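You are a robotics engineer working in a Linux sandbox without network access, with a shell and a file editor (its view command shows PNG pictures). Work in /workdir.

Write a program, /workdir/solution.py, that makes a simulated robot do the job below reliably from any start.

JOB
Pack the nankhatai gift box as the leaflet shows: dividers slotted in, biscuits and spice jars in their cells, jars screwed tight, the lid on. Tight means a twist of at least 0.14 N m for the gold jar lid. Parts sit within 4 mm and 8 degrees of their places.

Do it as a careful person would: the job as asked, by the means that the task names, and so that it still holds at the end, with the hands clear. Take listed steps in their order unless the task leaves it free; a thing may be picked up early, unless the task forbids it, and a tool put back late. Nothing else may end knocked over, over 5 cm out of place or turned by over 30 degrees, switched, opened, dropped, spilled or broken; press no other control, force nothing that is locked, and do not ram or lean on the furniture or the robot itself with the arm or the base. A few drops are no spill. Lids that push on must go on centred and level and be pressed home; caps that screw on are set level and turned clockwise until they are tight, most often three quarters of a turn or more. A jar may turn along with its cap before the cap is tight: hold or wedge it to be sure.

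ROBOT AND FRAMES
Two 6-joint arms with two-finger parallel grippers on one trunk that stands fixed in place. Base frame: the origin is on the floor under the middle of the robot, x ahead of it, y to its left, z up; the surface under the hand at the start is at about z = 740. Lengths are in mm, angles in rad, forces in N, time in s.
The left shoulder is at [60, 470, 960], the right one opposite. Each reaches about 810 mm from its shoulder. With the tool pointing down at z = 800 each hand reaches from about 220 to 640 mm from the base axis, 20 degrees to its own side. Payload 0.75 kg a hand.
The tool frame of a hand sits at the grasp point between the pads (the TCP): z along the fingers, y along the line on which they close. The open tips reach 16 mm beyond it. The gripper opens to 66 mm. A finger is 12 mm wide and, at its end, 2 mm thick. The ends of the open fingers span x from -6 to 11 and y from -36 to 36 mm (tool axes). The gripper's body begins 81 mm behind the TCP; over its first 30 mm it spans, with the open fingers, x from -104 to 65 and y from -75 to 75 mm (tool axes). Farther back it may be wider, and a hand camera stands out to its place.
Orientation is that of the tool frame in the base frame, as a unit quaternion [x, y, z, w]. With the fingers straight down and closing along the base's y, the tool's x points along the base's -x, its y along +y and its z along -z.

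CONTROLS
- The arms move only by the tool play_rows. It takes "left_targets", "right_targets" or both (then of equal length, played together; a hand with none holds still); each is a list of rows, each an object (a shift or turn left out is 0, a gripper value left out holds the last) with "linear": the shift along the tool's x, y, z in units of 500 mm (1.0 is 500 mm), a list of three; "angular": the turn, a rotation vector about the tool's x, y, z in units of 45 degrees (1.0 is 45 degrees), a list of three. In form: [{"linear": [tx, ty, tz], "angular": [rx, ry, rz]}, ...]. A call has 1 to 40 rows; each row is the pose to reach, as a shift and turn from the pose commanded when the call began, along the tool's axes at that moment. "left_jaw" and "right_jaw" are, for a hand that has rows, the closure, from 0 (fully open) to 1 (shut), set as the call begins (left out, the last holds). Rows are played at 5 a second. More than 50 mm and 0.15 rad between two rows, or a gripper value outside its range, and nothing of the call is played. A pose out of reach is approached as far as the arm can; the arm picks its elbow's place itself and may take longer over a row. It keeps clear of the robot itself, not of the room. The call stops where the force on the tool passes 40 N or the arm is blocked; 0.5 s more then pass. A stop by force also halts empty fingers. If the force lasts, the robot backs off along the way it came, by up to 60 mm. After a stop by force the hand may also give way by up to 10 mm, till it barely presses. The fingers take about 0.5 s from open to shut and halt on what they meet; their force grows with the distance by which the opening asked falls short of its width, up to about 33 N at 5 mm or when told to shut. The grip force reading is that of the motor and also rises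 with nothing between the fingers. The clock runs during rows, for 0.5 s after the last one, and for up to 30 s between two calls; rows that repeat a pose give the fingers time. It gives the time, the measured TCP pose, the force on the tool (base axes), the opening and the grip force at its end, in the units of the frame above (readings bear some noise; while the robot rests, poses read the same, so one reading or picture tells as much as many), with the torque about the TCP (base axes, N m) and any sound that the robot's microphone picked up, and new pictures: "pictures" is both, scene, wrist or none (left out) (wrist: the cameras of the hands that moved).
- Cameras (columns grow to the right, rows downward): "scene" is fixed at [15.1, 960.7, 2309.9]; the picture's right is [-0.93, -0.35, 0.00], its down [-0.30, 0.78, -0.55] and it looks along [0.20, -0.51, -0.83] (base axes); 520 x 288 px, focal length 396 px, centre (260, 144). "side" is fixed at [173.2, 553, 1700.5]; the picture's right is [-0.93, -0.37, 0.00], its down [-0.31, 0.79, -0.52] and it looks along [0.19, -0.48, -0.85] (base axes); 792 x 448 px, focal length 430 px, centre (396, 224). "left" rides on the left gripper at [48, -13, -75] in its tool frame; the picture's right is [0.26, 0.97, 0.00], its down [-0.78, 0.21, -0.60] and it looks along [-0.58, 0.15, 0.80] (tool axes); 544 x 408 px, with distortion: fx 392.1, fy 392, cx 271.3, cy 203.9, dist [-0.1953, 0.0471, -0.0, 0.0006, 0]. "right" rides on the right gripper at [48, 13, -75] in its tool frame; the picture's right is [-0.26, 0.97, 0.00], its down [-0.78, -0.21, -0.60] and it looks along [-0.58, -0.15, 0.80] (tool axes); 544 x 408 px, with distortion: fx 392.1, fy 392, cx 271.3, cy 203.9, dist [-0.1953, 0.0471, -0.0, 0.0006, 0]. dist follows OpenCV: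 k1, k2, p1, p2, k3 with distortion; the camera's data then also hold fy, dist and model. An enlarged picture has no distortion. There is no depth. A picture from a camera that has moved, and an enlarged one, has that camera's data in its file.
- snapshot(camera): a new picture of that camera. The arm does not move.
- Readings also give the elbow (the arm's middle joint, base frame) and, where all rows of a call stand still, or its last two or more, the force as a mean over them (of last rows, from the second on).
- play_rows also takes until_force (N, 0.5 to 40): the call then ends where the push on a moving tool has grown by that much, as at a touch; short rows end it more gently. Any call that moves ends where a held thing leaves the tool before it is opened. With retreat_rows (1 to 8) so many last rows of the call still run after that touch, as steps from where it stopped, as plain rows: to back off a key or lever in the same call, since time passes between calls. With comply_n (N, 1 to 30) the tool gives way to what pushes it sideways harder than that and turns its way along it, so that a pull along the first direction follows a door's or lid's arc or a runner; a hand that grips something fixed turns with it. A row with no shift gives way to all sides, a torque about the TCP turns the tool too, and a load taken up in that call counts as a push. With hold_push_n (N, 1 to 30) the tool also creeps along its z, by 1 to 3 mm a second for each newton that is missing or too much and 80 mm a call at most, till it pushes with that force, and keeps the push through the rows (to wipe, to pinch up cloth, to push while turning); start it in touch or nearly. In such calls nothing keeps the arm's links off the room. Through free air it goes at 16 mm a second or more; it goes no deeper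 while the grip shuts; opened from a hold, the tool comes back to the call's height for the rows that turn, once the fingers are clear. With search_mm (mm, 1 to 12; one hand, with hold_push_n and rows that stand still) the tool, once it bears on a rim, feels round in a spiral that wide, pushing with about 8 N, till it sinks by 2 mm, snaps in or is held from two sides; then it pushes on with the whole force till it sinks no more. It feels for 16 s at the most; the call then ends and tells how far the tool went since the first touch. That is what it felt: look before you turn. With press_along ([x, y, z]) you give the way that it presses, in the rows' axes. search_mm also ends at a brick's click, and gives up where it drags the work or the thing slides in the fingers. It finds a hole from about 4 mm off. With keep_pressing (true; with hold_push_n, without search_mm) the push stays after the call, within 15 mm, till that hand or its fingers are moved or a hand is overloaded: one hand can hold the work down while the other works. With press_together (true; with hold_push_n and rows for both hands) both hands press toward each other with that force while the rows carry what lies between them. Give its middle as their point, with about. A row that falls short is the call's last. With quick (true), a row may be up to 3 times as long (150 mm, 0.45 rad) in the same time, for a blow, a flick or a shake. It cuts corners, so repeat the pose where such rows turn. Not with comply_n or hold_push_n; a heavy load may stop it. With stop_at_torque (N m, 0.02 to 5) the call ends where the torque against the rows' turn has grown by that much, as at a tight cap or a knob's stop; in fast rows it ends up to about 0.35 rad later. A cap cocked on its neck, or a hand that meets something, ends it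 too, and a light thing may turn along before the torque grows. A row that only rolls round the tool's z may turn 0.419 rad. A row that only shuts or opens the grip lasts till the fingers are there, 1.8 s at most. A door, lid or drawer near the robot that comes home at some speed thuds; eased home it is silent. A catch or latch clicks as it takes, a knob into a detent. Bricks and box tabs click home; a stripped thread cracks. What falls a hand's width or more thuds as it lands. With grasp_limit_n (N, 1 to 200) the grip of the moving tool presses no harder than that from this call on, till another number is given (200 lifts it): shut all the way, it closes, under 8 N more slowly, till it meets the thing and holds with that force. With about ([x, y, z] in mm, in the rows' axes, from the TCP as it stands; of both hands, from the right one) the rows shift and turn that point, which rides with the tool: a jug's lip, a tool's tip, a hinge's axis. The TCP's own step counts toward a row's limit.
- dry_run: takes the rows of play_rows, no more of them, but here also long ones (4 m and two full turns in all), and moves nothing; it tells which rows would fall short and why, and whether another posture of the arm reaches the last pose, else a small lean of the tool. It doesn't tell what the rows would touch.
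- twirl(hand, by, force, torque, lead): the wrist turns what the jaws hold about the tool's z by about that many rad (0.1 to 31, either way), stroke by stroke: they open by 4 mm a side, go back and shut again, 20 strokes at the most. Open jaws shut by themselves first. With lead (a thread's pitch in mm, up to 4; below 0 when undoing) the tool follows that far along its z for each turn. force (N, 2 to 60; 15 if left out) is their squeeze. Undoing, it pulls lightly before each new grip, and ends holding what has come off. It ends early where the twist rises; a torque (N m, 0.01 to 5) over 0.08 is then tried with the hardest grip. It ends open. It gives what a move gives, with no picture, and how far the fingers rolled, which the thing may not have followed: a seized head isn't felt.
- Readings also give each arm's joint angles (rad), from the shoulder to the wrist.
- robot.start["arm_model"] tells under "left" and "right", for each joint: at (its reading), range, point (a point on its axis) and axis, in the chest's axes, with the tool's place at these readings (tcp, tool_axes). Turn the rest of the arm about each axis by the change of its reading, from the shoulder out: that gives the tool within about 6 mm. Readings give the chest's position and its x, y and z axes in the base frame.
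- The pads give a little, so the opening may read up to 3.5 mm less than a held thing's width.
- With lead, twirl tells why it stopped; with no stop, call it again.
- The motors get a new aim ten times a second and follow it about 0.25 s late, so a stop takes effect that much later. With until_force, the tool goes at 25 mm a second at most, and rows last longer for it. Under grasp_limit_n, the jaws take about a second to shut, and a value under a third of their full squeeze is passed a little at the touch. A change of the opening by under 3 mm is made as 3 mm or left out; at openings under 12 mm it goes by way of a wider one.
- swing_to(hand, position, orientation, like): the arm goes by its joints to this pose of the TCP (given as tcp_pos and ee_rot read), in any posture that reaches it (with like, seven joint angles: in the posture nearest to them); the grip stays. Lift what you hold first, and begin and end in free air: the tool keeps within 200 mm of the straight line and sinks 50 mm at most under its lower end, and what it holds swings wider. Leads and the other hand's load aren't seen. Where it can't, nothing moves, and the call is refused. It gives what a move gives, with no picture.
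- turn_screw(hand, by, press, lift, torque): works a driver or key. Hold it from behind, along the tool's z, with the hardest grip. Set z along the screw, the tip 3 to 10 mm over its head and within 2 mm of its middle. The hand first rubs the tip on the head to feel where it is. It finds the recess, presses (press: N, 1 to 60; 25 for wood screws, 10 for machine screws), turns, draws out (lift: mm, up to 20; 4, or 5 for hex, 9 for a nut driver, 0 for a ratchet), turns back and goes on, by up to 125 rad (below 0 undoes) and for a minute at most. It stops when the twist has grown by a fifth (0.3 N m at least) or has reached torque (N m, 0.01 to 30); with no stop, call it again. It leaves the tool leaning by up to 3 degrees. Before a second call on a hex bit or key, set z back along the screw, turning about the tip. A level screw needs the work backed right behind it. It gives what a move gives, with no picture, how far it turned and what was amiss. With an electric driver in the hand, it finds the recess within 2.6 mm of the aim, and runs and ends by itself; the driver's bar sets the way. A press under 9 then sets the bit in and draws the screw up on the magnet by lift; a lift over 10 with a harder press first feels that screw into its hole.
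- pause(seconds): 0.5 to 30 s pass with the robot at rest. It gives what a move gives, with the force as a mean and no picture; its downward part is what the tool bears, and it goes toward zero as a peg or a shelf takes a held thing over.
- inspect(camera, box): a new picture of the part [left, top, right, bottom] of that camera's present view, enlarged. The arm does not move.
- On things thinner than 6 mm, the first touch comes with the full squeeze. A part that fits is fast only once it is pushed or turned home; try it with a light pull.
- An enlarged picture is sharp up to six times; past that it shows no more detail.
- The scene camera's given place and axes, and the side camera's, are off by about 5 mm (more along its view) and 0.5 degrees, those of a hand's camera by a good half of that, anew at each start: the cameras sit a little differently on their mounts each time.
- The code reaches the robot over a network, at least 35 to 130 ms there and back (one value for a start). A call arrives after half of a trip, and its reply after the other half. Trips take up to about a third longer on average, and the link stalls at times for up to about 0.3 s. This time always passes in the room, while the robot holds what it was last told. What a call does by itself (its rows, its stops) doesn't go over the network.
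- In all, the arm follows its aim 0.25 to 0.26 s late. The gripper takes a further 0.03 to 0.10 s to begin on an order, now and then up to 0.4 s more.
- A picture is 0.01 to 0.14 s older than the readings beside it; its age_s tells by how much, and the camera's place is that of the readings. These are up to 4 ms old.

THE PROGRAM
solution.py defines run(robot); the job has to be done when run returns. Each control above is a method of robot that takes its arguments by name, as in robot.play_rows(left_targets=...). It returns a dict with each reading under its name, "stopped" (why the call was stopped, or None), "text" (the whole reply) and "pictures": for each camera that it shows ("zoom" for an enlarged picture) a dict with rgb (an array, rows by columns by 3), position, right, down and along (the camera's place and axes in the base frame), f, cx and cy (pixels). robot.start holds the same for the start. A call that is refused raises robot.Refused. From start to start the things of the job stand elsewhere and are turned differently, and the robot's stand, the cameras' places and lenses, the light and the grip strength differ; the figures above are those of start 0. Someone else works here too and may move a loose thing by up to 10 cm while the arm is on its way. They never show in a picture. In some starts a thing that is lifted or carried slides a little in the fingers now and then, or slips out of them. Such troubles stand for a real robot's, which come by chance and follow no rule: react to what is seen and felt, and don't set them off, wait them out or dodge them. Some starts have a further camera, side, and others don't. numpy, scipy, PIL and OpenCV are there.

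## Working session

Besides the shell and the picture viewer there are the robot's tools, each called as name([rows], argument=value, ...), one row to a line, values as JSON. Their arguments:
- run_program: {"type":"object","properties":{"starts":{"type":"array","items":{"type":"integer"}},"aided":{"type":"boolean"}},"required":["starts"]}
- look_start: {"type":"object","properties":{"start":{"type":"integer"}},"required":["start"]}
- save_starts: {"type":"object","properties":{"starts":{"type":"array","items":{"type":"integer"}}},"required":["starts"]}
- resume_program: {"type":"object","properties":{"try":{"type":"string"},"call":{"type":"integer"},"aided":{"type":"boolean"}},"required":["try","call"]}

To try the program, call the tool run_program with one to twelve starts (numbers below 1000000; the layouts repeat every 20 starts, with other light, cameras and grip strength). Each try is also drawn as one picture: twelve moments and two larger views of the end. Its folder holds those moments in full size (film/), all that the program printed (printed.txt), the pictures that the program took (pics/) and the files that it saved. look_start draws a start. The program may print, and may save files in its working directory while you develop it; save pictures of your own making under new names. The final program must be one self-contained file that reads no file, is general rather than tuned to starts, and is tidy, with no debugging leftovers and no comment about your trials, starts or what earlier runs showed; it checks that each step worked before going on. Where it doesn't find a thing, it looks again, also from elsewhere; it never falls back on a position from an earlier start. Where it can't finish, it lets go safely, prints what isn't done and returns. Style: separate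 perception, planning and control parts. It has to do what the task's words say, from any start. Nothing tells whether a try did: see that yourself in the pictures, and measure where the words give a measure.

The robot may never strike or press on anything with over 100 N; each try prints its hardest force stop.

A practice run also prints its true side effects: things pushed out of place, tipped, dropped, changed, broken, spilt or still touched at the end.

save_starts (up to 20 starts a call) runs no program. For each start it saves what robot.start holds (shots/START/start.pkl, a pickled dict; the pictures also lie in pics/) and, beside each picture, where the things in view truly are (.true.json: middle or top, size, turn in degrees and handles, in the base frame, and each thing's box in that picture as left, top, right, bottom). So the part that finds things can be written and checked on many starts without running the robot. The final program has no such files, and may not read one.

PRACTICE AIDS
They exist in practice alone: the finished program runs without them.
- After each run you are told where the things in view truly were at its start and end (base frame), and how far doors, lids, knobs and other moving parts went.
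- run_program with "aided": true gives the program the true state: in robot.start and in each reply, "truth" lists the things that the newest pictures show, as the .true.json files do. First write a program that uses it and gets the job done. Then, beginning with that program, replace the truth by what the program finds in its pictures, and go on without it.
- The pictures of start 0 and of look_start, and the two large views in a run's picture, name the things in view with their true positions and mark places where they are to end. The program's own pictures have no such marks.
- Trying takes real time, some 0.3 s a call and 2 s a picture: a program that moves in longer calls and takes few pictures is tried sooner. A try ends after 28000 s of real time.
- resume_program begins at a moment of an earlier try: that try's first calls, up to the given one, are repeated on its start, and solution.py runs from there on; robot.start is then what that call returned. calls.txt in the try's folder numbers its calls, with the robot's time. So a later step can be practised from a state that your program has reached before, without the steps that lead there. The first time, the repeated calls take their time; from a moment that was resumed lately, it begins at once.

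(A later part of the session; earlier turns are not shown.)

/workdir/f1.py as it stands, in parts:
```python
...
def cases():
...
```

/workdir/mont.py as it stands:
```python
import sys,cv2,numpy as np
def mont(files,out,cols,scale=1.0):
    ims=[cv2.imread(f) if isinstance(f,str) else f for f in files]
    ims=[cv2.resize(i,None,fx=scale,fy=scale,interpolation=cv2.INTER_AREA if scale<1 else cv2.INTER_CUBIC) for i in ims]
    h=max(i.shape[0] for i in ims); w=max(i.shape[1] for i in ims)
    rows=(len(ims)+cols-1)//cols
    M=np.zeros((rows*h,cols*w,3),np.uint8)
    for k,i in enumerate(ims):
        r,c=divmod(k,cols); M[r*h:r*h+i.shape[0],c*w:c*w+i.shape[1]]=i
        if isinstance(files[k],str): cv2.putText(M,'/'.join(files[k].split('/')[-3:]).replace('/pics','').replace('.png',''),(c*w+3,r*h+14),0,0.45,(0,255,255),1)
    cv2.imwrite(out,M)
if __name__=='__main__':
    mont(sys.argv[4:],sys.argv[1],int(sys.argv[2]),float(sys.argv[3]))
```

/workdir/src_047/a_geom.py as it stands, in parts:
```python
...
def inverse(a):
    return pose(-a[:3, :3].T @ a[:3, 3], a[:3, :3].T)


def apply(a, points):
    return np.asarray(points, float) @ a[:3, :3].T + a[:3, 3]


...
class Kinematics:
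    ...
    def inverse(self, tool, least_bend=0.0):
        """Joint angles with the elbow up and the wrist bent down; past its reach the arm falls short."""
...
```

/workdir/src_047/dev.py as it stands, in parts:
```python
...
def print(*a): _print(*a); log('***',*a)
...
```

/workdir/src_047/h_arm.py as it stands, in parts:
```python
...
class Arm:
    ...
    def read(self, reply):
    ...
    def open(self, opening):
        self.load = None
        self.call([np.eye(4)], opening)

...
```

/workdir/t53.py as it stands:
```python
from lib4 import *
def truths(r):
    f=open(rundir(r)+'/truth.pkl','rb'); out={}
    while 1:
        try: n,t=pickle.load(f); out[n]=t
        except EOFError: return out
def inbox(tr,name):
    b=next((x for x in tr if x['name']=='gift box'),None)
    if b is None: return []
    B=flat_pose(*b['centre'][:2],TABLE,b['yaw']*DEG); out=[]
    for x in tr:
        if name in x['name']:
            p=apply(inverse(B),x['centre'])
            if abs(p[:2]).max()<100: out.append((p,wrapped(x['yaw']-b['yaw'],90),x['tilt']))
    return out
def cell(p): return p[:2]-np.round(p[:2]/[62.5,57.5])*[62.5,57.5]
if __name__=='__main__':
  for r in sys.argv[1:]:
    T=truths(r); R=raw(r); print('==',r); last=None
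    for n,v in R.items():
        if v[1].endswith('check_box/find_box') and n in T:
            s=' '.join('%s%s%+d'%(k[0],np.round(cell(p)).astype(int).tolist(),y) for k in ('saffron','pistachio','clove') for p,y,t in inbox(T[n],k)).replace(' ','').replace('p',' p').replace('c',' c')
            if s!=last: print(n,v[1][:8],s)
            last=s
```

```bash
cd /workdir; sed -n 1,260p src/i_*.py
```

```text
# =============================================================================
# Control: looking about
# =============================================================================

class Scout:
    """Moves the hands, one at a time, and keeps the scene up to date with their cameras."""
    ROUGHLY = [20, 20, 15, 0.1, 0.1, 0.1]
    CALIBRATION_VIEWS = [(420, 10, 0, 0), (320, 10, 0, 0), (230, 25, 0, 0), (400, 40, 0, 0), (250, 15, 25, 40),
                         (250, 20, 0, 90), (250, 15, -25, -40), (250, 20, 0, -90), (350, 30, -20, -30),
                         (350, 30, 20, 30)]
    SURVEY_AIMS = [(330, 60), (470, 60), (610, 60), (610, 270), (470, 270), (330, 270),
                   (330, 480), (470, 480), (610, 480)]

    def __init__(self, robot):
        self.scene = Scene()
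        self.arms = left, right = Arm(robot, "left"), Arm(robot, "right")
        left.other, right.other = right, left
        self.models = [arm.model for arm in self.arms]

    def travel(self, arm, target, opening=None):
        points, thing = hand_points(opening or arm.gap), arm.load and arm.load.thing
        if thing:
            points = np.vstack([points] + [block.faces(10) for block in thing.shape.blocks(inverse(arm.load.hold))])
        arm.follow(route(arm.model, arm.tool, target, points, self.scene.obstacles(thing)), opening=opening)

    def park(self, arm):
        if norm(difference(arm.tool, arm.rest)[:3]) > 80:
            self.travel(arm, arm.rest)

    def go(self, arm, target, opening=None):
        self.park(arm.other)
        self.travel(arm, target, opening)

    def look(self, arm, target, *wishes, **more):
        tool = viewpoint(arm.model, self.scene.obstacles(), np.array(target, float), *wishes, **more)
        if tool is None:
            raise Trouble(f"the {arm.side} hand has no place to look from")
        self.go(arm, tool, None if arm.load else Arm.OPEN)
        return arm.picture()

    def look_over(self, arm, middle, aside=0):
        """A picture of the whole box or lid."""
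        return self.look(arm, middle - 45 * rot_z(heading(arm.model, middle))[:, 0], 320, -12, aside)

    def nearest_arm(self, point):
        return min(self.arms, key=lambda arm: norm(point - arm.kinematics.shoulder) + 1000 * bool(arm.load))

    def calibrate(self):
        """Each hand looks at the box from many sides; all begins anew if the box moves meanwhile."""
        for attempt, aim in enumerate(((500, 0), (420, 120), (420, -80), (500, 0), (350, 0)), 1):
            rough = search_box(self.look(self.arms[0], aim + (TABLE,), 450, 10), self.ROUGHLY, UPRIGHT_READING)
            if rough and self.calibrate_on(Calibration(self.models, rough.pose, 70 * attempt)):
                return
        raise Trouble("the box is not to be found")

    def calibrate_on(self, calibration):
        for arm in self.arms:
            floors, misses = [], 0
            for view in self.CALIBRATION_VIEWS:
                floor = self.sight_box(arm, calibration, view)
                floors += [] if floor is None else [floor]
                misses += floor is None
                if misses == 3:
                    return False
            arm.cast = cast_of(np.vstack(floors)).astype(np.float32)
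        self.scene.box = calibration.box
        return any(self.sight_box(self.arms[0], calibration, view) is not None for view in self.CALIBRATION_VIEWS[1:3])

    def sight_box(self, arm, calibration, view):
        """Adds a view to the calibration and gives the colours of the box's floor in it; None if it is of no use."""
        picture = self.look(arm, calibration.box[:3, 3], *view)
        fit = fit_box(picture, self.ROUGHLY, calibration.box)
        if fit and calibration.add(arm.model, arm.joints, picture, fit):
            return floor_colours(picture, fit.pose)
        return None

    def survey(self, out=-10):
        """Pictures of the whole table."""
        return [self.look(arm, (x, y * np.sign(arm.rest[1, 3]), TABLE + 10), 390, out, facing=0)
                for arm in self.arms for x, y in self.SURVEY_AIMS]

    def explore(self):
        self.calibrate()
        pictures = self.survey()
        self.find_box(self.arms[1])
        self.scene.edges, self.scene.fixtures = find_surroundings(pictures, self.scene.box)
        self.scene.take_stock(pictures)
        if not self.knows_all():
            self.scene.take_stock(self.survey(out=12))

    def knows_all(self):
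        return not any(self.scene.missing(kind) for kind in KINDS)

    def follow_traces(self):
        """Looks for what has gone missing around the places where it last was."""
        while self.scene.traces:
            trace = self.scene.traces.pop()
            for out, aside in ((-10, 0), (10, 20), (10, -20)):
                if not self.knows_all():
                    self.scene.take_stock([self.look(self.nearest_arm(trace), trace, 340, out, aside)])

    def find_box(self, arm):
        """A picture of the box, which is searched for if it isn't where it was."""
        for aside in (0, 20, -20):
            picture = self.look_over(arm, self.scene.box[:3, 3] + BOX_RIM * EZ, aside)
            if self.scene.refit_box(picture, leeway=40):
                return picture
            wide = self.look(arm, self.scene.box[:3, 3], 450, 0, aside)
            fit = search_box(wide, [20, 20, 2, 0.01, 0.01, 0.1], self.scene.box)
            if fit:
                self.scene.move_box(fit.pose)
        raise Trouble("the box is not to be found")

    def look_closely(self, arm, thing, aside=0):
        if thing.shape in DIVIDERS:
            facing = heading(arm.model, thing.middle)
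            facing += wrapped(yaw_of(thing.pose) + np.pi / 2 - facing, np.pi)
            return self.look(arm, thing.middle, 260, 8, aside, facing=facing)
        if thing.shape is LID:
            return self.look_over(arm, thing.middle, aside)
        return self.look(arm, thing.middle, 190, 8 if thing.shape is CAP else -12, aside)

    def locate(self, arm, thing):
        """Finds a loose thing again from close by, and gives the picture that shows it."""
        for aside in (0, 22):
            picture = self.look_closely(arm, thing, aside)
            if self.scene.refind(thing, [picture]):
                return picture
        self.scene.lose(thing)
        raise Trouble(f"the {thing.kind.name} is no longer where it was")

    def measure(self, arm, thing, aside=0):
        """A close picture of a packed thing, by which it and the box are brought up to date."""
        picture = self.look_closely(arm, thing, aside)
        self.scene.refit_box(picture)
        return picture, self.scene.refit(thing, picture, thing.play)

    def check_box(self, arm, new=None, closely=False):
        """Looks into the box. What isn't in its place on a closer look counts as loose again."""
        scene, overview = self.scene, self.find_box(arm)
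        for thing in scene.packed():
            if thing.shape in DIVIDERS and thing is not new or scene.is_covered(thing):
                continue
            for aside in (0, 18) if closely or thing is new and thing.shape is BISCUIT else (None, 0, 18):
                if aside is None:
                    picture, fit = overview, scene.refit(thing, overview, thing.play)
                else:
                    picture, fit = self.measure(arm, thing, aside)
                if thing.shape in DIVIDERS:
                    is_there = thing.shape.is_clear(fit)
                else:
                    is_there = fit.good(0.35, 15) and (thing is not new or scene.shows(picture, thing))
                if is_there and scene.is_in_place(thing):
                    break
            else:
                print(f"The {thing.kind.name} isn't in its place.")
                thing.packed = None


# =============================================================================
# Control: the job
# =============================================================================

class Packer(Scout):
    """Works through the leaflet's steps; after any trouble it looks again and takes up the work anew."""
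    PATIENCE = 25
    TIGHT = 0.14        # N m
    FULL_THREAD = 5.5   # rad; a cap that feels tight sooner is tried once more

    def work(self):
        self.explore()
        setbacks = 0
        while self.scene.to_do() and setbacks < self.PATIENCE:
            count = len(self.scene.to_do())
            try:
                self.do(easiest_step(self.models, self.scene))
            except Trouble as trouble:
                print(f"Trouble: {trouble}.")
                self.recover()
            setbacks += len(self.scene.to_do()) >= count

    def do(self, step):
        scene = self.scene
        if step.kind is None:
            self.bring_box(step)
            return scene.allows(step) and self.tighten(step)
        for out in (-10, 12):
            if not scene.loose(step.kind):
                scene.take_stock(self.survey(out))
        thing = choose_thing(self.models, scene, step)
        if thing is None:
            raise Trouble(f"no {step.kind.name} is to be found")
        self.bring_box(step, [take_option(model, scene, thing) for model in self.models])
        if thing.shape is LID and not scene.is_inside(thing):
            self.check_box(self.nearest_arm(scene.box[:3, 3]), closely=True)
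        if not scene.allows(step):
            return None
        arm = min(self.arms, key=lambda arm: plan_grasp(arm.model, scene, thing, step)[0])
        if step.jar:
            self.measure(arm, scene.packed_for(step.jar))
        self.grasp(arm, thing, step)
        if scene.is_in_cell(thing, step):
            self.nudge(arm, step)
        else:
            self.lift(arm)
            self.put(arm, step)
        return self.check_lid(arm, thing) if thing.shape is LID else self.check_part(arm, thing, step)

    def bring_box(self, step, options=None):
        """Slides the box to where the step can be done well."""
        for _ in range(3):
            free = [arm.model for arm in self.arms if not arm.load]
            slide = plan_slide(self.models, free, self.scene, step, options)
            if slide is None:
                return
            self.slide_box(self.arms[self.models.index(slide.model)], slide)

    def slide_box(self, arm, slide):
        scene = self.scene
        for _ in range(2):
            self.find_box(arm)
            if norm(difference(scene.box, slide.path[0])[:3]) > 6:
                return
            self.go(arm, shifted(scene.box @ slide.hold, 28 * EZ), WALL_GRIP.opening)
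            if scene.refit_box(arm.picture(), weakest=-1):
                break
        arm.move(scene.box @ slide.hold)
        arm.shut(WALL_GRIP)
        hold = inverse(scene.box) @ arm.tool
        tools = [arm.tool] + list(slide.path[1:] @ hold)
        try:
            arm.follow([q for a, b in zip(tools, tools[1:]) for q in line(arm.model, a, b, 8)], touch=True)
        finally:
            scene.move_box(arm.tool @ inverse(hold))
        arm.relax()
        arm.open(WALL_GRIP.release)
        arm.rise(45)
        self.check_box(arm)

    def grasp(self, arm, thing, step):
        """Takes the thing after a look from right over it. At a mat's edge only two views tell whether it leans."""
        scene, pictures = self.scene, [self.locate(arm, thing)]
        for attempt in (1, 2, 3):
            grip, before = grip_for(scene, thing), thing.pose
            cost, grasp = plan_grasp(arm.model, scene, thing, step)
            if not np.isfinite(cost):
                raise Trouble(f"the {thing.kind.name} is out of reach")
            self.go(arm, thing.pose @ shifted(grasp, (thing.shape.top - grip.tips + 14) * EZ), grip.opening)
            pictures.append(arm.picture())
            if scene.is_inside(thing):
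                scene.refit_box(pictures[-1])
            may_lean = thing.shape.turns > 2 and len(scene.supports(thing.shape, thing.middle)) > 1
            doubt = 0.15 if may_lean and scene.refind(thing, pictures) else 0.4
            lean = 0.015 + doubt * tilt_of(thing.pose)
            if not thing.shape.is_clear(scene.refit(thing, pictures[-1], [2.5, 2.5, 1.5, lean, lean, 0.04])):
                pictures = [self.locate(arm, thing)]
            elif is_slight(difference(thing.pose, before), 4, 5 * DEG * attempt):
                break
```

```bash
cd /workdir; sed -n 261,500p src/i_*.py; cat f1.py; cat xa.py; cat t84.py
```

```text
        else:
            raise Trouble(f"the {thing.kind.name} isn't seen clearly")
        arm.move(thing.pose @ shifted(grasp, (thing.shape.top - grip.tips + 3) * EZ))
        arm.move(thing.pose @ grasp, step=6)
        arm.shut(grip)
        arm.load = Load(thing, grip, pinched(inverse(thing.pose) @ arm.tool, grasp), thing.pose)

    @staticmethod
    def lift(arm):
        load = arm.load
        for height in (24, 14, 14):
            arm.rise(height)
            if (load.thing.pose - load.origin)[2, 3] > 14:
                return
        raise Trouble(f"the {load.thing.kind.name} is stuck")

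    def nudge(self, arm, step):
        """Slides the held thing to the middle of its cell."""
        thing = arm.load.thing
        place = min(self.scene.box @ step.place @ thing.shape.alike, key=lambda at: norm(difference(at, thing.pose)))
        now = flat_pose(*thing.middle[:2], place[2, 3], yaw_of(thing.pose))
        arm.reach(shifted(place, EZ) @ inverse(now) @ arm.tool)
        self.let_go(arm)
        thing.pose, thing.packed = place, step

    def put(self, arm, step):
        thing, grip = arm.load.thing, arm.load.grip
        for attempt in range(6):
            place = self.line_up(arm, step)
            if self.lower(arm, place) < grip.slack + grip.doubt + 0.3 * attempt:
                break
            print(f"The {thing.kind.name} has caught on something.")
            arm.relax()
            arm.rise(24)
            if step.jar:
                self.measure(arm.other, self.scene.packed_for(step.jar))
        else:
            raise Trouble(f"the {thing.kind.name} won't go in")
        self.let_go(arm)
        thing.pose, thing.packed = flat_pose(*thing.pose[:2, 3], place[2, 3], yaw_of(thing.pose)), step

    def line_up(self, arm, step):
        """Brings the held thing over its place, sees both in one picture and gives that place."""
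        scene, load = self.scene, arm.load
        grip, trust = load.grip, {}
        for _ in range(6):
            cost, place = plan_place(arm.model, scene, load.thing, step, load.hold)
            if not np.isfinite(cost):
                raise Trouble(f"the place of the {load.thing.kind.name} is out of reach")
            target = shifted(scene.box @ place, grip.hover * EZ) @ load.hold
            self.go(arm, target)
            if not arm.holds(grip):
                raise Trouble(f"the {load.thing.kind.name} has slipped out")
            picture = arm.picture()
            load.hold = refit_hold(picture, arm.tool, load.thing.shape, load.hold)
            if not scene.refit_box(picture, **trust):
                self.find_box(arm.other)
                trust = {"leeway": 8, "weakest": -1}
                self.bring_box(step, [Option(arm.model, load.hold[None], load.hold[None], np.zeros(1))])
            elif is_slight(difference(shifted(scene.box @ place, grip.hover * EZ) @ load.hold, target), 4, 3 * DEG):
                return scene.box @ place
        raise Trouble(f"the {load.thing.kind.name} can't be lined up")

    @staticmethod
    def lower(arm, place):
        """Lowers the held thing, seats it and gives the height over its place at which it has come to rest."""
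        thing, grip, hold = arm.load.thing, arm.load.grip, arm.load.hold

        def height():
            return (thing.pose - place)[2, 3]

        def tool_at(level):
            return shifted(place, level * EZ) @ hold

        arm.reach(tool_at(grip.entry + 4))
        for level in sorted({max(grip.entry - 10, grip.drop), grip.drop}, reverse=True):
            arm.move(tool_at(level), step=4, touch=True)
            if height() > level + 6.5:
                arm.wiggle(tool_at(height() - 7))
                arm.move(tool_at(level), step=4, touch=True)
            if height() > level + 6.5:
                return np.inf
        if grip.press:
            with suppress(Blocked):
                arm.press(tool_at(0), grip.press)
                if height() > grip.slack:
                    arm.wiggle(tool_at(height() - 3))
                arm.press(tool_at(0), grip.press)
        elif norm((thing.pose - place)[:2, 3]) > 1.2:
            arm.reach(tool_at(grip.drop))
        return height()

    @staticmethod
    def let_go(arm):
        shape, grip = arm.load.thing.shape, arm.load.grip
        arm.relax()
        arm.open(grip.release)
        arm.rise(shape.top - grip.tips + 12)

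    def check_part(self, arm, thing, step):
        self.check_box(arm, thing)
        if step.jar and thing.packed:
            jar = self.scene.packed_for(step.jar)
            jar.shape, jar.pose = CLOSED_JAR, shifted(jar.pose, (thing.pose - jar.pose)[:3, 3] * [1, 1, 0])
            self.scene.things.remove(thing)

    def check_lid(self, arm, lid):
        """A lid whose foot is down at the box's floor is home, even if the press has pushed both aside a little."""
        scene = self.scene
        self.locate(arm, lid)
        if np.all(scene.misfit(lid, STEPS[-1]) < (25, 3, 15)) and tilt_of(lid.pose) < 1.5 * DEG:
            seen = lid.pose
            scene.move_box(facing_like(seen, scene.box))
            lid.pose, lid.packed = seen, STEPS[-1]
        else:
            print("The box lid isn't home.")
            lid.packed = None

    def tighten(self, step):
        """Screws a cap down, stroke by stroke; the jar's corners wedge in its cell and hold it."""
        scene, grip = self.scene, TWIST_GRIP
        jar = scene.packed_for(step.jar)
        arm = min(self.arms, key=lambda arm: twist_costs(arm.model, scene.box, step))
        self.go(arm, upright(arm.model, apply(jar.pose, (grip.tips + 25) * EZ), -ROLL_LIMIT), grip.opening)
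        picture = arm.picture()
        is_seen = scene.refit_box(picture)
        cap = Thing(JAR_CAP, jar.pose @ pose(CAP_SET_ON * EZ))
        if not (is_seen and CAP.is_clear(scene.refit(cap, picture, [2.5, 2.5, 1.5, 0.01, 0.01, 0.01], jar))):
            raise Trouble(f"the lid of the {jar.kind.name} isn't where it was")
        axis = apply(scene.box @ step.jar.place, grip.tips * EZ)
        middle, turned, was_stiff = cap.pose[:2, 3], 0.0, False
        for _ in range(5):
            arm.reach(upright(arm.model, np.r_[middle, axis[2]], -ROLL_LIMIT))
            arm.shut(grip)
            is_stiff = self.stroke(arm, axis)
            arm.relax()
            middle, turned = apply(arm.tool, PAD)[:2], turned + arm.joints[5] + ROLL_LIMIT
            if is_stiff and (was_stiff or turned > self.FULL_THREAD):
                jar.shape = TIGHT_JAR
                square = upright(arm.model, apply(arm.tool, FINGER_END), arm.joints[5] - WEDGE_TURN)
                arm.move(square, touch=True)
                arm.reach(shifted(square, (axis - apply(square, FINGER_END)) * [1, 1, 0] + EZ))
                arm.relax()
                break
            was_stiff = is_stiff
            arm.open(grip.release)
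            arm.rise(9)
            arm.follow([np.r_[arm.joints[:5], -ROLL_LIMIT]])
        jar.pose = flat_pose(*apply(arm.tool, PAD)[:2], jar.pose[2, 3], yaw_of(scene.box))
        arm.open(grip.release)
        arm.rise(25)
        self.check_box(arm)

    def stroke(self, arm, axis):
        """Rolls the wrist clockwise round the axis; True once the twist is over its mark beyond the readings' doubt.

        The hand presses harder while the twist lasts, so that the box doesn't turn. The stroke ends
        early where the fingers slip off the cap's middle or slide down it.
        """
        twists, gap = np.zeros(2), arm.gap
        while arm.joints[5] < ROLL_LIMIT - 0.2 and (twists > 0.1).sum() < 12:
            roll = 0.3 if twists[-1] < 0.05 and twists[-2] < 0.09 else 0.06
            arm.press(upright(arm.model, axis, arm.joints[5] + roll), TWIST_GRIP.press + 0.3 * (twists > 0.1).sum(), roll)
            twists = np.r_[twists, arm.twist()]
            if (twists[-2:].min() > self.TIGHT + 0.06
                    or any(twists[-count:].mean() > self.TIGHT + 0.075 / count ** 0.5 for count in range(3, 9))):
                return True
            if apply(arm.tool, FINGER_END)[2] < axis[2] - 5 or arm.gap < gap - 1.3:
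                break
        return False

    def free_hands(self):
        """Puts back what is held, lets go and rises."""
        for arm in self.arms:
            load = arm.load
            arm.relax()
            if load and arm.holds(load.grip):
                if norm((load.thing.pose - load.origin)[:2, 3]) > 10:
                    self.go(arm, shifted(load.origin, 30 * EZ) @ load.hold)
                    arm.reach(shifted(load.origin, 12 * EZ) @ load.hold)
                arm.move(load.origin @ load.hold, step=5, touch=True)
                if (load.thing.pose - load.origin)[2, 3] > 4:
                    arm.wiggle(load.origin @ load.hold)
                self.let_go(arm)
                continue
            if load:
                fallen = load.thing.pose
                load.thing.pose = flat_pose(*fallen[:2, 3], load.origin[2, 3], yaw_of(fallen))
            arm.open(min(arm.gap + 10, Arm.OPEN))
            if arm.tool[2, 3] < TABLE + 110:
                arm.rise(50)

    def recover(self):
        try:
            self.free_hands()
            arm = self.nearest_arm(self.scene.box[:3, 3])
            lids = list(filter(self.scene.is_inside, self.scene.loose(BOX_LID)))
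            self.check_lid(arm, *lids) if lids else self.check_box(arm)
            self.follow_traces()
        except Trouble as trouble:
            print(f"More trouble: {trouble}.")


def run(robot):
    packer = Packer(robot)
    try:
        packer.work()
    except Exception as trouble:
        print(f"Giving up: {trouble}.")
    try:
        if any(arm.load for arm in packer.arms):
            packer.free_hands()
        for arm in packer.arms:
            packer.park(arm)
    except Trouble as trouble:
        print(f"The hands aren't clear: {trouble}.")
    left = [step.name for step in packer.scene.to_do()]
    print("Not done: " + "; ".join(left) + "." if left else "The box is packed and closed.")
def fallen_divider_outline(eye, length, notch_at, notches_up):
    out = Outline(norm(eye) / 45)
    face, end, up = np.copysign(DIVIDER_HALF, eye[1]) * EY, length / 2, EZ if notches_up else -EZ
    middle = face + DIVIDER_TOP / 2 * EZ
    for a, b in ((4 - end, -notch_at - 5), (5 - notch_at, notch_at - 5), (notch_at + 5, end - 4)):
        for side in (EZ, -EZ):
            out.line(middle + a * EX + DIVIDER_TOP / 2 * side, middle + b * EX + DIVIDER_TOP / 2 * side, side, ANY)
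    for way in (EX, -EX):
        out.line(middle + end * way - 7 * EZ, middle + end * way + 7 * EZ, way, ANY, 1.5)
        for lip in (-1, 1):
            base = middle + notch_at * way + lip * GROOVE_HALF * EX
            out.line(base + 1.5 * up, base + 7.5 * up, -lip * EX, ANY, 1.5)
    return out


def fallen_jar_outline(eye):
    out = Outline()
    half, middle = np.array([FILL_HALF, FILL_HALF, 13.0]) - FILL_ROUNDING, (FILL_TOP - 13) * EZ
    for first, second in itertools.combinations(np.vstack([np.eye(3), -np.eye(3)]), 2):
        if first @ second == 0:
            along = np.outer(np.linspace(-0.85, 0.85, 9), np.cross(first, second))
            out.contour(eye, middle + half * (first + second + along), first, second, FILL_ROUNDING)
    hidden = Block(pose(middle), half + FILL_ROUNDING).cuts(eye, JAR_DISC * RADIAL + JAR_TOP * EZ)
    out.ring(JAR_DISC, JAR_TOP, ANY, ~hidden)
    return out


def dome_contour(eye):
    """Points where the biscuit's dome stands out, the contour's direction and the way outward."""
    sight = (eye - DOME_MIDDLE) / DOME
    axis, near = unit(sight), 1 / norm(sight)
    first = unit(np.cross(axis, EX + 0.1 * EY))
    radial = RADIAL[:, :2] @ [first, np.cross(axis, first)]
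    return ((near * axis + np.sqrt(1 - near ** 2) * radial) * DOME + DOME_MIDDLE,
            unit(np.cross(axis, radial) * DOME), unit(radial / DOME))


def fallen_biscuit_outline(eye):
    out = Outline(2.0)
    flare = (CASE_RADIUS - 0.5 - CASE_FOOT) / CASE_RIM
    facing = RADIAL @ eye > CASE_FOOT + flare * eye[2]
    out.ring(CASE_FOOT, 0, ANY, facing | (eye[2] < 0))
    out.ring(CASE_RADIUS - 0.5, CASE_RIM, ANY, facing | (eye[2] > 0.75 * norm(eye)))
    for radial in RADIAL[facing != np.roll(facing, 1)]:
        out.line(CASE_FOOT * radial, (CASE_RADIUS - 0.5) * radial + CASE_RIM * EZ, radial, ANY)
    points, along, across = dome_contour(eye)
    at_rim = norm((points + (eye - points) * ((CASE_RIM - points[:, 2:]) / (eye[2] - points[:, 2:])))[:, :2])
    keep = (points[:, 2] > CASE_RIM) & ((eye[2] > CASE_RIM) | (at_rim > CASE_RADIUS + 1))
    out.add(points[keep], along[keep], across[keep], ANY)
    return out

OUT={LONG:lambda e:fallen_divider_outline(e,192,GROOVE_AT[0],True),SHORT:lambda e:fallen_divider_outline(e,177,GROOVE_AT[1],False),JAR:fallen_jar_outline,BISCUIT:fallen_biscuit_outline}
MID={LONG:10.5,SHORT:10.5,JAR:18,BISCUIT:16}
def cases():
    R=raw('048_start209'); out=[]
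    for word,n0,tr,p in pickle.load(open('runs/048_start209/drops.pkl','rb')):
        kind=[k for k in KINDS if k.name==word][0]
        far=[getpic(R[n]) for n in range(n0,n0+3)]; near=[getpic(R[n]) for n in range(n0+3,n0+7)]
        out.append((n0,kind,np.array(tr['centre'],float),tr['tilt'],far,near,near[0].scene))
    R=raw('040_start163'); far=[getpic(R[n]) for n in (134,135)]; sc=far[0].scene
    out.append((134,ROSE,np.array([278,10,769.]),80,far,[getpic(R[n]) for n in (131,132,130)],sc))
    R=raw('040_start169'); far=[getpic(R[n]) for n in (66,67,68)]; sc=far[0].scene
    out.append((66,SHORT_DIVIDER,np.array([565,269,754.]),115,far,[getpic(R[n]) for n in (58,59,63)],sc))
    return out

def fit_fallen(pictures, shape, spot, blocks, reaches=(14, 9, 5, 3, 2)):
    if shape in DIVIDERS:
        guesses = [spot @ pose((along, 0, 0), rot_x(side * np.pi / 2)) for along in (-16, -8, 0, 8, 16) for side in (1, -1)]
    else:
        guesses = [spot @ pose(rotation=rot_z(yaw * DEG) @ rot_y(tilt * DEG))
                   for tilt, step in ((85, 30), (130, 60), (175, 120)) for yaw in range(0, 360, step)]
    return best_fit(pictures, OUT[shape], [guess @ pose(-MID[shape] * EZ) for guess in guesses], [12, 12, 10, .3, .3, .3], reaches, blocks)
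def show(p,kind,P,c,k=1):
    im=draw(p,OUT[kind.shape],P,1,None,(0,255,0)); c=p.project(c).astype(int); im=cv2.copyMakeBorder(im,300,300,300,300,0); r=150 if kind.shape in DIVIDERS else 80
    return cv2.resize(im[c[1]+300-r:c[1]+300+r,c[0]+300-r:c[0]+300+r],(260,260))
def _exp(s):
    sc=s.scene; rng=np.random.default_rng(1); out=[]
    things=[t for t in sc.things if t.shape is JAR]+[t for t in sc.things if t.shape is SHORT]+[t for t in sc.things if t.shape is BISCUIT]+[t for t in sc.things if t.shape is LONG]
    for i,thing in enumerate(things):
        step=thing.packed or [x for x in STEPS if x.kind is thing.kind][0]; thing.packed=None
        try:
            arm=min(s.arms,key=lambda a:plan_grasp(a.model,sc,thing,step)[0])
            s.grasp(arm,thing,step); s.lift(arm); arm.rise(20); sgn=np.sign(arm.rest[1,3])
            for _ in range(3000):
                p=np.r_[rng.uniform(300,600),sgn*rng.uniform(-60,480),TABLE+20]
                if thing.shape is BISCUIT and i%3==0: p=apply(sc.box,[rng.choice([-62,0,62]),rng.choice([-57,57]),40])
                elif beyond_table(sc.edges,p)>-70 or min(b.aside(p) for b in sc.obstacles(thing)[1:] if b.half[2]>4.5 or b.half[0]==106)<(70 if thing.shape in DIVIDERS else 40): continue
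                t=0.25 if thing.shape in DIVIDERS else rng.uniform(65,85)*DEG
                yaw=rng.uniform(-np.pi,np.pi)
                T=pose(p+(75+20*(i%3==0))*EZ,rot_z(yaw)@(rot_x(t) if thing.shape in DIVIDERS else rot_y(-t))@TOOL_DOWN)
                if np.isfinite(strain(arm.model,T)) and arm.model.joints(T)[2]>.8 and arm.model.joints(T)[4]>.35 and clearances(T[None],hand_points(66),sc.obstacles(thing)).min()>8: break
            before=[x for x in D.truth]
            s.go(arm,T); arm.open(66); arm.rise(50); s.look(arm,p,340,-10)
            word=thing.kind.name
            ts=[x for x in D.truth if word in x['name']]; tr=min(ts,key=lambda x:norm((np.array(x['centre'])-p)[:2])); c=np.array(tr['centre'],float)
            log('DROP',word,p,tr['centre'],tr['yaw'],tr['tilt'],'p%d'%D.npic); n0=D.npic
            sc.things.remove(thing)
            for o,a in ((10,20),(10,-20)): s.look(arm,p,340,o,a)
            for o,a in ((-12,0),(30,0),(8,28),(8,-28)): s.look(arm,c,260 if thing.shape in DIVIDERS else 190,o,a)
            out.append((word,n0,tr,p)); pickle.dump(out,open('drops.pkl','wb'))
            half=np.array([90,12,6] if thing.shape in DIVIDERS else [26,26,26.]); sc.fixtures.append(Block(flat_pose(*c,tr['yaw']*DEG),half))
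        except Trouble as e:
            log('FAIL',thing.kind.name,e); s.free_hands()
Packer.work=_exp
from t53 import *
exec(open('f1.py').read())
C=cases(); pickle.dump(None,open('/dev/null','wb'))
def mk(half,bot,top,rnd,ring):
    def f(eye):
        out = Outline()
        h, middle = np.array([half, half, (top-bot)/2]) - rnd, (top+bot)/2 * EZ
        for first, second in itertools.combinations(np.vstack([np.eye(3), -np.eye(3)]), 2):
            if first @ second == 0:
                cr=np.cross(first, second)
                along = np.outer(np.linspace(-0.85, 0.85, 9), cr)
                if abs(unit(eye)@cr)<0.8: out.contour(eye, middle + h * (first + second + along), first, second, rnd)
        hidden = Block(pose(middle), h + rnd).cuts(eye, JAR_DISC * RADIAL + JAR_TOP * EZ)
        if ring and abs(eye[2]-JAR_TOP)>0.15*norm(eye): out.ring(JAR_DISC, JAR_TOP, ANY, ~hidden&(np.arange(48)%2==0))
        return out
    return f
for n0,kind,c,tilt,far,near,sc in C[:3]:
    s=disc_spots(TopView(far,TABLE+28),kind.colour); s=min(s,key=lambda s:norm(s[:3,3]-c))
    OUT[JAR]=mk(20.6,2,28,2.5,1); f0=fit_fallen(far,JAR,s,[]); print(kind.name,f0.matched,f0.seen,np.arccos(f0.pose[2,2])/DEG)
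    for prm in [(20.6,2,28,2.5,1),(20.6,2,28,2.5,0),(20.6,3.5,28,2.5,0),(20.6,2,29.5,2.5,0),(20.6,1,28,2.5,0),(21.2,2,28,2.5,0),(20,2,28,2.5,0),(20.6,2,28,1.5,0),(20.6,2,28,4,0)]:
        print(prm,[ '%d/%d'%(f.matched,f.seen) for f in [fit_outline(P,mk(*prm),f0.pose,[5,5,5,.2,.2,.2],(8,5,3,2)) for P in (far,near,near[:1],near[1:2],near[2:3],near[3:])]])
```

```bash
cd /workdir; cat t71.py; for r in 036 039 040 046; do echo == $r; python3 t71.py $r 2>&1 | tail -30; done; grep -l "slipped out" runs/0*/printed.txt | wc -l; ls -d runs/0[34]* | wc -l
```

```text
import glob,re,os,sys
for d in sorted(glob.glob('runs/0[3-9]*')):
    f=d+'/dev.txt'
    if not os.path.exists(f) or os.path.basename(d)<(sys.argv[1] if len(sys.argv)>1 else '031'): continue
    L=open(f).read().split('\n'); step='STEP ? ? ?'; out=[]; i0=0
    steps=sum(l.startswith('STEP') for l in L)
    for i,l in enumerate(L):
        if l.startswith('STEP'): step=l; i0=i
        if '!!' in l and 'held thing left' in l:
            ctx=[x.split()[0] for x in L[i0:i] if x.strip() and not x.strip().startswith('p')]
            k=ctx[::-1].index('shut') if 'shut' in ctx else -1
            out.append('%s@r%s a%d c%s'%(' '.join(step.split()[2:4]),re.search(r'row (\d+)',l).group(1),k,l.split()[1]))
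        if 'slipped out' in l: out.append('SLIPPED '+' '.join(step.split()[2:4]))
    print(os.path.basename(d),steps,out)
== 036
040_start162 22 []
040_start163 28 ['rose biscuit@r18 a1 c554', 'rose biscuit@r5 a1 c681', 'rose biscuit@r5 a1 c711', 'rose biscuit@r2 a3 c714', 'rose biscuit@r3 a-1 c715']
040_start165 24 []
040_start166 20 []
040_start168 24 []
040_start169 13 ['short divider@r7 a1 c162']
040_start171 22 []
040_start172 24 []
040_start173 27 ['rose biscuit@r5 a0 c597', 'cardamom biscuit@r5 a0 c727']
040_start174 22 []
040_start179 23 []
041_start173 1 ['rose biscuit@r5 a0 c597']
042_start173 1 []
043_start173 1 []
044_start173 1 []
045_start173 0 ['? ?@r4 a1 c646', '? ?@r4 a0 c700', '? ?@r4 a1 c797', '? ?@r3 a1 c854', '? ?@r5 a0 c867']
046_start200 23 []
046_start201 21 []
046_start203 22 []
046_start204 21 []
046_start207 22 []
046_start209 21 []
046_start210 22 []
046_start211 29 ['rose biscuit@r5 a0 c673']
046_start215 21 []
046_start216 21 []
046_start217 19 []
046_start218 25 []
047_start209 7 []
048_start209 0 []
== 039
040_start162 22 []
040_start163 28 ['rose biscuit@r18 a1 c554', 'rose biscuit@r5 a1 c681', 'rose biscuit@r5 a1 c711', 'rose biscuit@r2 a3 c714', 'rose biscuit@r3 a-1 c715']
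040_start165 24 []
040_start166 20 []
040_start168 24 []
040_start169 13 ['short divider@r7 a1 c162']
040_start171 22 []
040_start172 24 []
040_start173 27 ['rose biscuit@r5 a0 c597', 'cardamom biscuit@r5 a0 c727']
040_start174 22 []
040_start179 23 []
041_start173 1 ['rose biscuit@r5 a0 c597']
042_start173 1 []
043_start173 1 []
044_start173 1 []
045_start173 0 ['? ?@r4 a1 c646', '? ?@r4 a0 c700', '? ?@r4 a1 c797', '? ?@r3 a1 c854', '? ?@r5 a0 c867']
046_start200 23 []
046_start201 21 []
046_start203 22 []
046_start204 21 []
046_start207 22 []
046_start209 21 []
046_start210 22 []
046_start211 29 ['rose biscuit@r5 a0 c673']
046_start215 21 []
046_start216 21 []
046_start217 19 []
046_start218 25 []
047_start209 7 []
048_start209 0 []
== 040
040_start162 22 []
040_start163 28 ['rose biscuit@r18 a1 c554', 'rose biscuit@r5 a1 c681', 'rose biscuit@r5 a1 c711', 'rose biscuit@r2 a3 c714', 'rose biscuit@r3 a-1 c715']
040_start165 24 []
040_start166 20 []
040_start168 24 []
040_start169 13 ['short divider@r7 a1 c162']
040_start171 22 []
040_start172 24 []
040_start173 27 ['rose biscuit@r5 a0 c597', 'cardamom biscuit@r5 a0 c727']
040_start174 22 []
040_start179 23 []
041_start173 1 ['rose biscuit@r5 a0 c597']
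042_start173 1 []
043_start173 1 []
044_start173 1 []
045_start173 0 ['? ?@r4 a1 c646', '? ?@r4 a0 c700', '? ?@r4 a1 c797', '? ?@r3 a1 c854', '? ?@r5 a0 c867']
046_start200 23 []
046_start201 21 []
046_start203 22 []
046_start204 21 []
046_start207 22 []
046_start209 21 []
046_start210 22 []
046_start211 29 ['rose biscuit@r5 a0 c673']
046_start215 21 []
046_start216 21 []
046_start217 19 []
046_start218 25 []
047_start209 7 []
048_start209 0 []
== 046
046_start200 23 []
046_start201 21 []
046_start203 22 []
046_start204 21 []
046_start207 22 []
046_start209 21 []
046_start210 22 []
046_start211 29 ['rose biscuit@r5 a0 c673']
046_start215 21 []
046_start216 21 []
046_start217 19 []
046_start218 25 []
047_start209 7 []
048_start209 0 []
2
71
```

```bash
cd /workdir; cat lib4.py t53.py; cat lg.sh; cat show.py; cat ev.py | head -60
```

```text
import pickle,cv2,numpy as np,glob,time,io,sys
exec(''.join(open(f'/workdir/src/{n}.py').read() for n in ('a_geom','b_vision','c_parts','d_find','e_calib','f_scene','g_plan','h_arm','i_job')))
from mont import mont
np.set_printoptions(precision=1,suppress=True,linewidth=200)
_l=open('/workdir/lib2.py').read(); exec(_l[_l.index('def ray'):_l.index('def log(')])
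def fmt(d): return '['+' '.join('%.1f'%v for v in np.r_[d[:3],d[3:]/DEG])+']'
def loads(b):
    g=dict(globals()); g.update({'STEP%d'%i:s for i,s in enumerate(STEPS)}); g['robot']=None
    return type('U',(pickle.Unpickler,),{'persistent_load':lambda s,p:g[p]})(io.BytesIO(b)).load()
def rundir(r): return glob.glob('/workdir/runs/%03d_*'%r)[0] if isinstance(r,int) else '/workdir/runs/'+r
def raw(r):
    f=open(rundir(r)+'/pics.pkl','rb'); out={}
    while 1:
        try: v=pickle.load(f); out[v[0]]=v
        except EOFError: return out
def getpic(v):
    n,tag,side,q,cam,cast,tool,gap,st=v; q=dict(q); q['rgb']=cv2.imdecode(np.frombuffer(q['rgb'],np.uint8),1)
    p=Picture(q,cam,cast); p.n=n; p.tag=tag; p.side=side; p.tool=tool; p.gap=gap; p.scene,p.load=loads(st); return fingers(p)
def overlay(p,k=1.5,things=True):
    sc=p.scene; im=draw(p,box_outline,sc.box if sc.box is not None else np.eye(4),k,col=(255,255,0))
    for t in sc.things if things else []:
        P=p.tool@inverse(p.load.hold) if p.load and p.load.thing is t else t.pose
        if (P[:3,3]-p.camera[:3,3])@p.camera[:3,2]>30: draw(p,t.shape.outline,P,k,im,(0,255,0))
    cv2.putText(im,str(p.n),(5,20),0,.7,(0,255,255),2); return im
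def sheet(ims,cols,name='v/o.png'):
    h=max(i.shape[0] for i in ims); w=max(i.shape[1] for i in ims); rows=-(-len(ims)//cols); out=np.zeros((rows*h,cols*w,3),np.uint8)
    for i,m in enumerate(ims): out[i//cols*h:i//cols*h+m.shape[0],i%cols*w:i%cols*w+m.shape[1]]=m
    cv2.imwrite('/workdir/'+name,out)
from lib4 import *
def truths(r):
    f=open(rundir(r)+'/truth.pkl','rb'); out={}
    while 1:
        try: n,t=pickle.load(f); out[n]=t
        except EOFError: return out
def inbox(tr,name):
    b=next((x for x in tr if x['name']=='gift box'),None)
    if b is None: return []
    B=flat_pose(*b['centre'][:2],TABLE,b['yaw']*DEG); out=[]
    for x in tr:
        if name in x['name']:
            p=apply(inverse(B),x['centre'])
            if abs(p[:2]).max()<100: out.append((p,wrapped(x['yaw']-b['yaw'],90),x['tilt']))
    return out
def cell(p): return p[:2]-np.round(p[:2]/[62.5,57.5])*[62.5,57.5]
if __name__=='__main__':
  for r in sys.argv[1:]:
    T=truths(r); R=raw(r); print('==',r); last=None
    for n,v in R.items():
        if v[1].endswith('check_box/find_box') and n in T:
            s=' '.join('%s%s%+d'%(k[0],np.round(cell(p)).astype(int).tolist(),y) for k in ('saffron','pistachio','clove') for p,y,t in inbox(T[n],k)).replace(' ','').replace('p',' p').replace('c',' c')
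            if s!=last: print(n,v[1][:8],s)
            last=s
#!/bin/bash
# lg.sh run from to : compact log between two patterns
sed -n "/$2/,/$3/p" runs/$1/dev.txt | grep -v "in box.*moved \[ *-\?0\.[0-9]* *-\?0\.[0-9]* *\]  $" | grep -v " sight " | sed 's/^ *//; s/ gap [0-9.]*$//; s/the commanded pose.*//' | cut -c1-${4:-170}
from lib4 import *
r=sys.argv[1]; R=raw(int(r) if r.isdigit() else r); ns=[int(x) for x in sys.argv[2:]]
sheet([overlay(getpic(R[n]),1.5 if len(ns)<=4 else 1) for n in ns],2 if len(ns)<=4 else 3)
"""ev.py RUN... : end errors from the last logged truth;  ev.py - : from pasted 'truly, at the end' lines"""
import re,sys,pickle,numpy as np
def judge(items,label):
    b=next(x for x in items if x[0]=='gift box'); a=np.radians(b[2]); R=np.array([[np.cos(a),np.sin(a)],[-np.sin(a),np.cos(a)]])
    s=next(x for x in items if 'saffron' in x[0]); flip=-1 if (R@(s[1][:2]-b[1][:2]))[0]>0 else 1
    P={'long':[(0,28.75),(0,-28.75)],'short':[(31.25,0),(-31.25,0)],'saffron':[(-62.5,0)],'pistachio':[(0,0)],'clove':[(62.5,0)],'cocoa':[(-62.5,57.5),(62.5,-57.5)],'rose':[(0,57.5),(0,-57.5)],'cardamom':[(62.5,57.5),(-62.5,-57.5)],'box lid':[(0,0)],'jar lid':[(-62.5,0),(0,0),(62.5,0)]}
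    Z={'long':756.5,'short':756.5,'saffron':768,'pistachio':768,'clove':768,'cocoa':762,'rose':762,'cardamom':762,'box lid':784,'jar lid':787}
    out=[];worst=(0,'');wy=0
    for n,c,y in items:
        k=next((k for k in P if k in n),None)
        if k is None: continue
        p=flip*R@(c[:2]-b[1][:2]); d=min(np.linalg.norm(p-q) for q in P[k]); dz=c[2]-Z[k]; e=np.hypot(d,dz)
        per=180 if k in('long','short') else 90; dy=(y-b[2]-90*(k=='short')+per/2)%per-per/2 if k in('long','short','saffron','pistachio','clove','box lid') else 0
        if k=='box lid': dy=(y-b[2]+90)%180-90
        worst=max(worst,(e,k)); wy=max(wy,abs(dy))
        if e>2.9 or abs(dy)>4: out.append('%s %.1f/%+.0f/%+.0f'%(k,d,dz,dy))
    print(label,'n',len(items),'worst %.1f %s, turn %.0f'%(*worst,wy),out)
if sys.argv[1]=='-':
    for i,l in enumerate(sys.stdin):
        it=[(m[0].strip(),np.array(eval(m[1])),float(m[2])) for m in re.findall(r'([a-z ]+) middle (\[[^\]]*\]), turned (-?[\d.]+)',l)]
        if it: judge(it,i)
else:
    for r in sys.argv[1:]:
        f=open(r+'/truth.pkl','rb')
        while 1:
            try: n,t=pickle.load(f)
            except EOFError: break
        try: judge([(x['name'],np.array(x['centre'],float),x['yaw']) for x in t],r)
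        except StopIteration: print(r,'no box')
```

```bash
cd /workdir; cat > t85.py <<'E'
from t53 import *
exec(open('f1.py').read())
for n0,kind,c,tilt,far,near,sc in cases(): print(n0,kind.name,c,tilt,'inbox' if abs(apply(inverse(sc.box),c)[:2]).max()<100 else '')
E
python3 t85.py; cat t83.py; python3 t71.py 020 | grep -v "\[\]"; awk 'length>120 {print FILENAME": "FNR}' src/[a-i]_*.py
```

```text
75 pistachio jar [595. 346. 774.] 160 
84 clove jar [ 398. -486.  763.] 90 
93 saffron jar [491. 472. 763.] 90 
102 short divider [365. 467. 746.] 90 
111 short divider [509. 206. 753.] 98 
120 rose biscuit [ 600. -446.  763.] 80 
129 cardamom biscuit [341. 121. 769.] 80 inbox
138 cardamom biscuit [ 405. -204.  771.] 80 
147 rose biscuit [575.  25. 763.] 80 
156 cocoa biscuit [318.  44. 762.] 180 inbox
165 cocoa biscuit [ 339. -378.  758.] 160 
174 long divider [479. 344. 753.] 67 
183 long divider [ 485. -392.  782.] 76 
134 rose biscuit [278.  10. 769.] 80 inbox
66 short divider [565. 269. 754.] 115 
from t53 import *
exec(open('f1.py').read()); ims=[]
for n0,kind,c,tilt,far,near,sc in cases():
    t0=time.time(); spots=[]
    for col,cnt in [(kind.colour,4)]+[(PAPER,8)]*(kind.shape is BISCUIT):
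        view=TopView(far,TABLE+6+(4 if kind.shape in DIVIDERS else 22))
        sp=bar_spots(view,col,2*kind.shape.solids[0][0][0]) if kind.shape in DIVIDERS else disc_spots(view,col)
        spots+=[s for s in sp if not any(t.covers(s[:3,3],8) for t in sc.things) and beyond_table(sc.edges,s[:3,3])<0 and clearest(far,s[:3,3],1)][:cnt]
    fits=[fit_fallen(clearest(far,s[:3,3],3),kind.shape,s,sc.screens()+box_blocks(sc.box)[1:]) for s in spots]
    fits.sort(key=lambda f:-f.merit)
    print(n0,kind.name,tilt,'%.0fs'%(time.time()-t0),['%d/%d off %.0f tilt %.0f'%(f.matched,f.seen,norm(apply(f.pose,MID[kind.shape]*EZ)-c),np.arccos(f.pose[2,2])/DEG) for f in fits[:4]],flush=True)
    if fits: ims+=[show(far[0],kind,fits[0].pose,c),show(near[0],kind,fits[0].pose,c)]
sheet(ims,6)
030_start63 12 ['SLIPPED pistachio jar']
031_start80 22 ['rose biscuit@r7 a1 c533']
031_start86 23 ['clove jar@r4 a0 c473']
032_start82 0 ['? ?@r3 a4 c388']
035_start103 14 ['clove jar@r1 a0 c448', 'clove jar@r5 a0 c485', 'pistachio jar@r1 a2 c537']
035_start107 14 ['saffron jar@r5 a0 c443']
035_start116 16 ['SLIPPED pistachio jar']
037_start107 0 ['? ?@r4 a8 c369']
038_start123 23 ['pistachio jar@r5 a1 c206']
039_start147 25 ['cocoa biscuit@r6 a1 c540']
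039_start155 25 ['cocoa biscuit@r5 a0 c610']
039_start158 22 ['rose biscuit@r5 a0 c505']
040_start163 28 ['rose biscuit@r18 a1 c554', 'rose biscuit@r5 a1 c681', 'rose biscuit@r5 a1 c711', 'rose biscuit@r2 a3 c714', 'rose biscuit@r3 a-1 c715']
040_start169 13 ['short divider@r7 a1 c162']
040_start173 27 ['rose biscuit@r5 a0 c597', 'cardamom biscuit@r5 a0 c727']
041_start173 1 ['rose biscuit@r5 a0 c597']
045_start173 0 ['? ?@r4 a1 c646', '? ?@r4 a0 c700', '? ?@r4 a1 c797', '? ?@r3 a1 c854', '? ?@r5 a0 c867']
046_start211 29 ['rose biscuit@r5 a0 c673']
src/d_find.py: 150
src/i_job.py: 423
```

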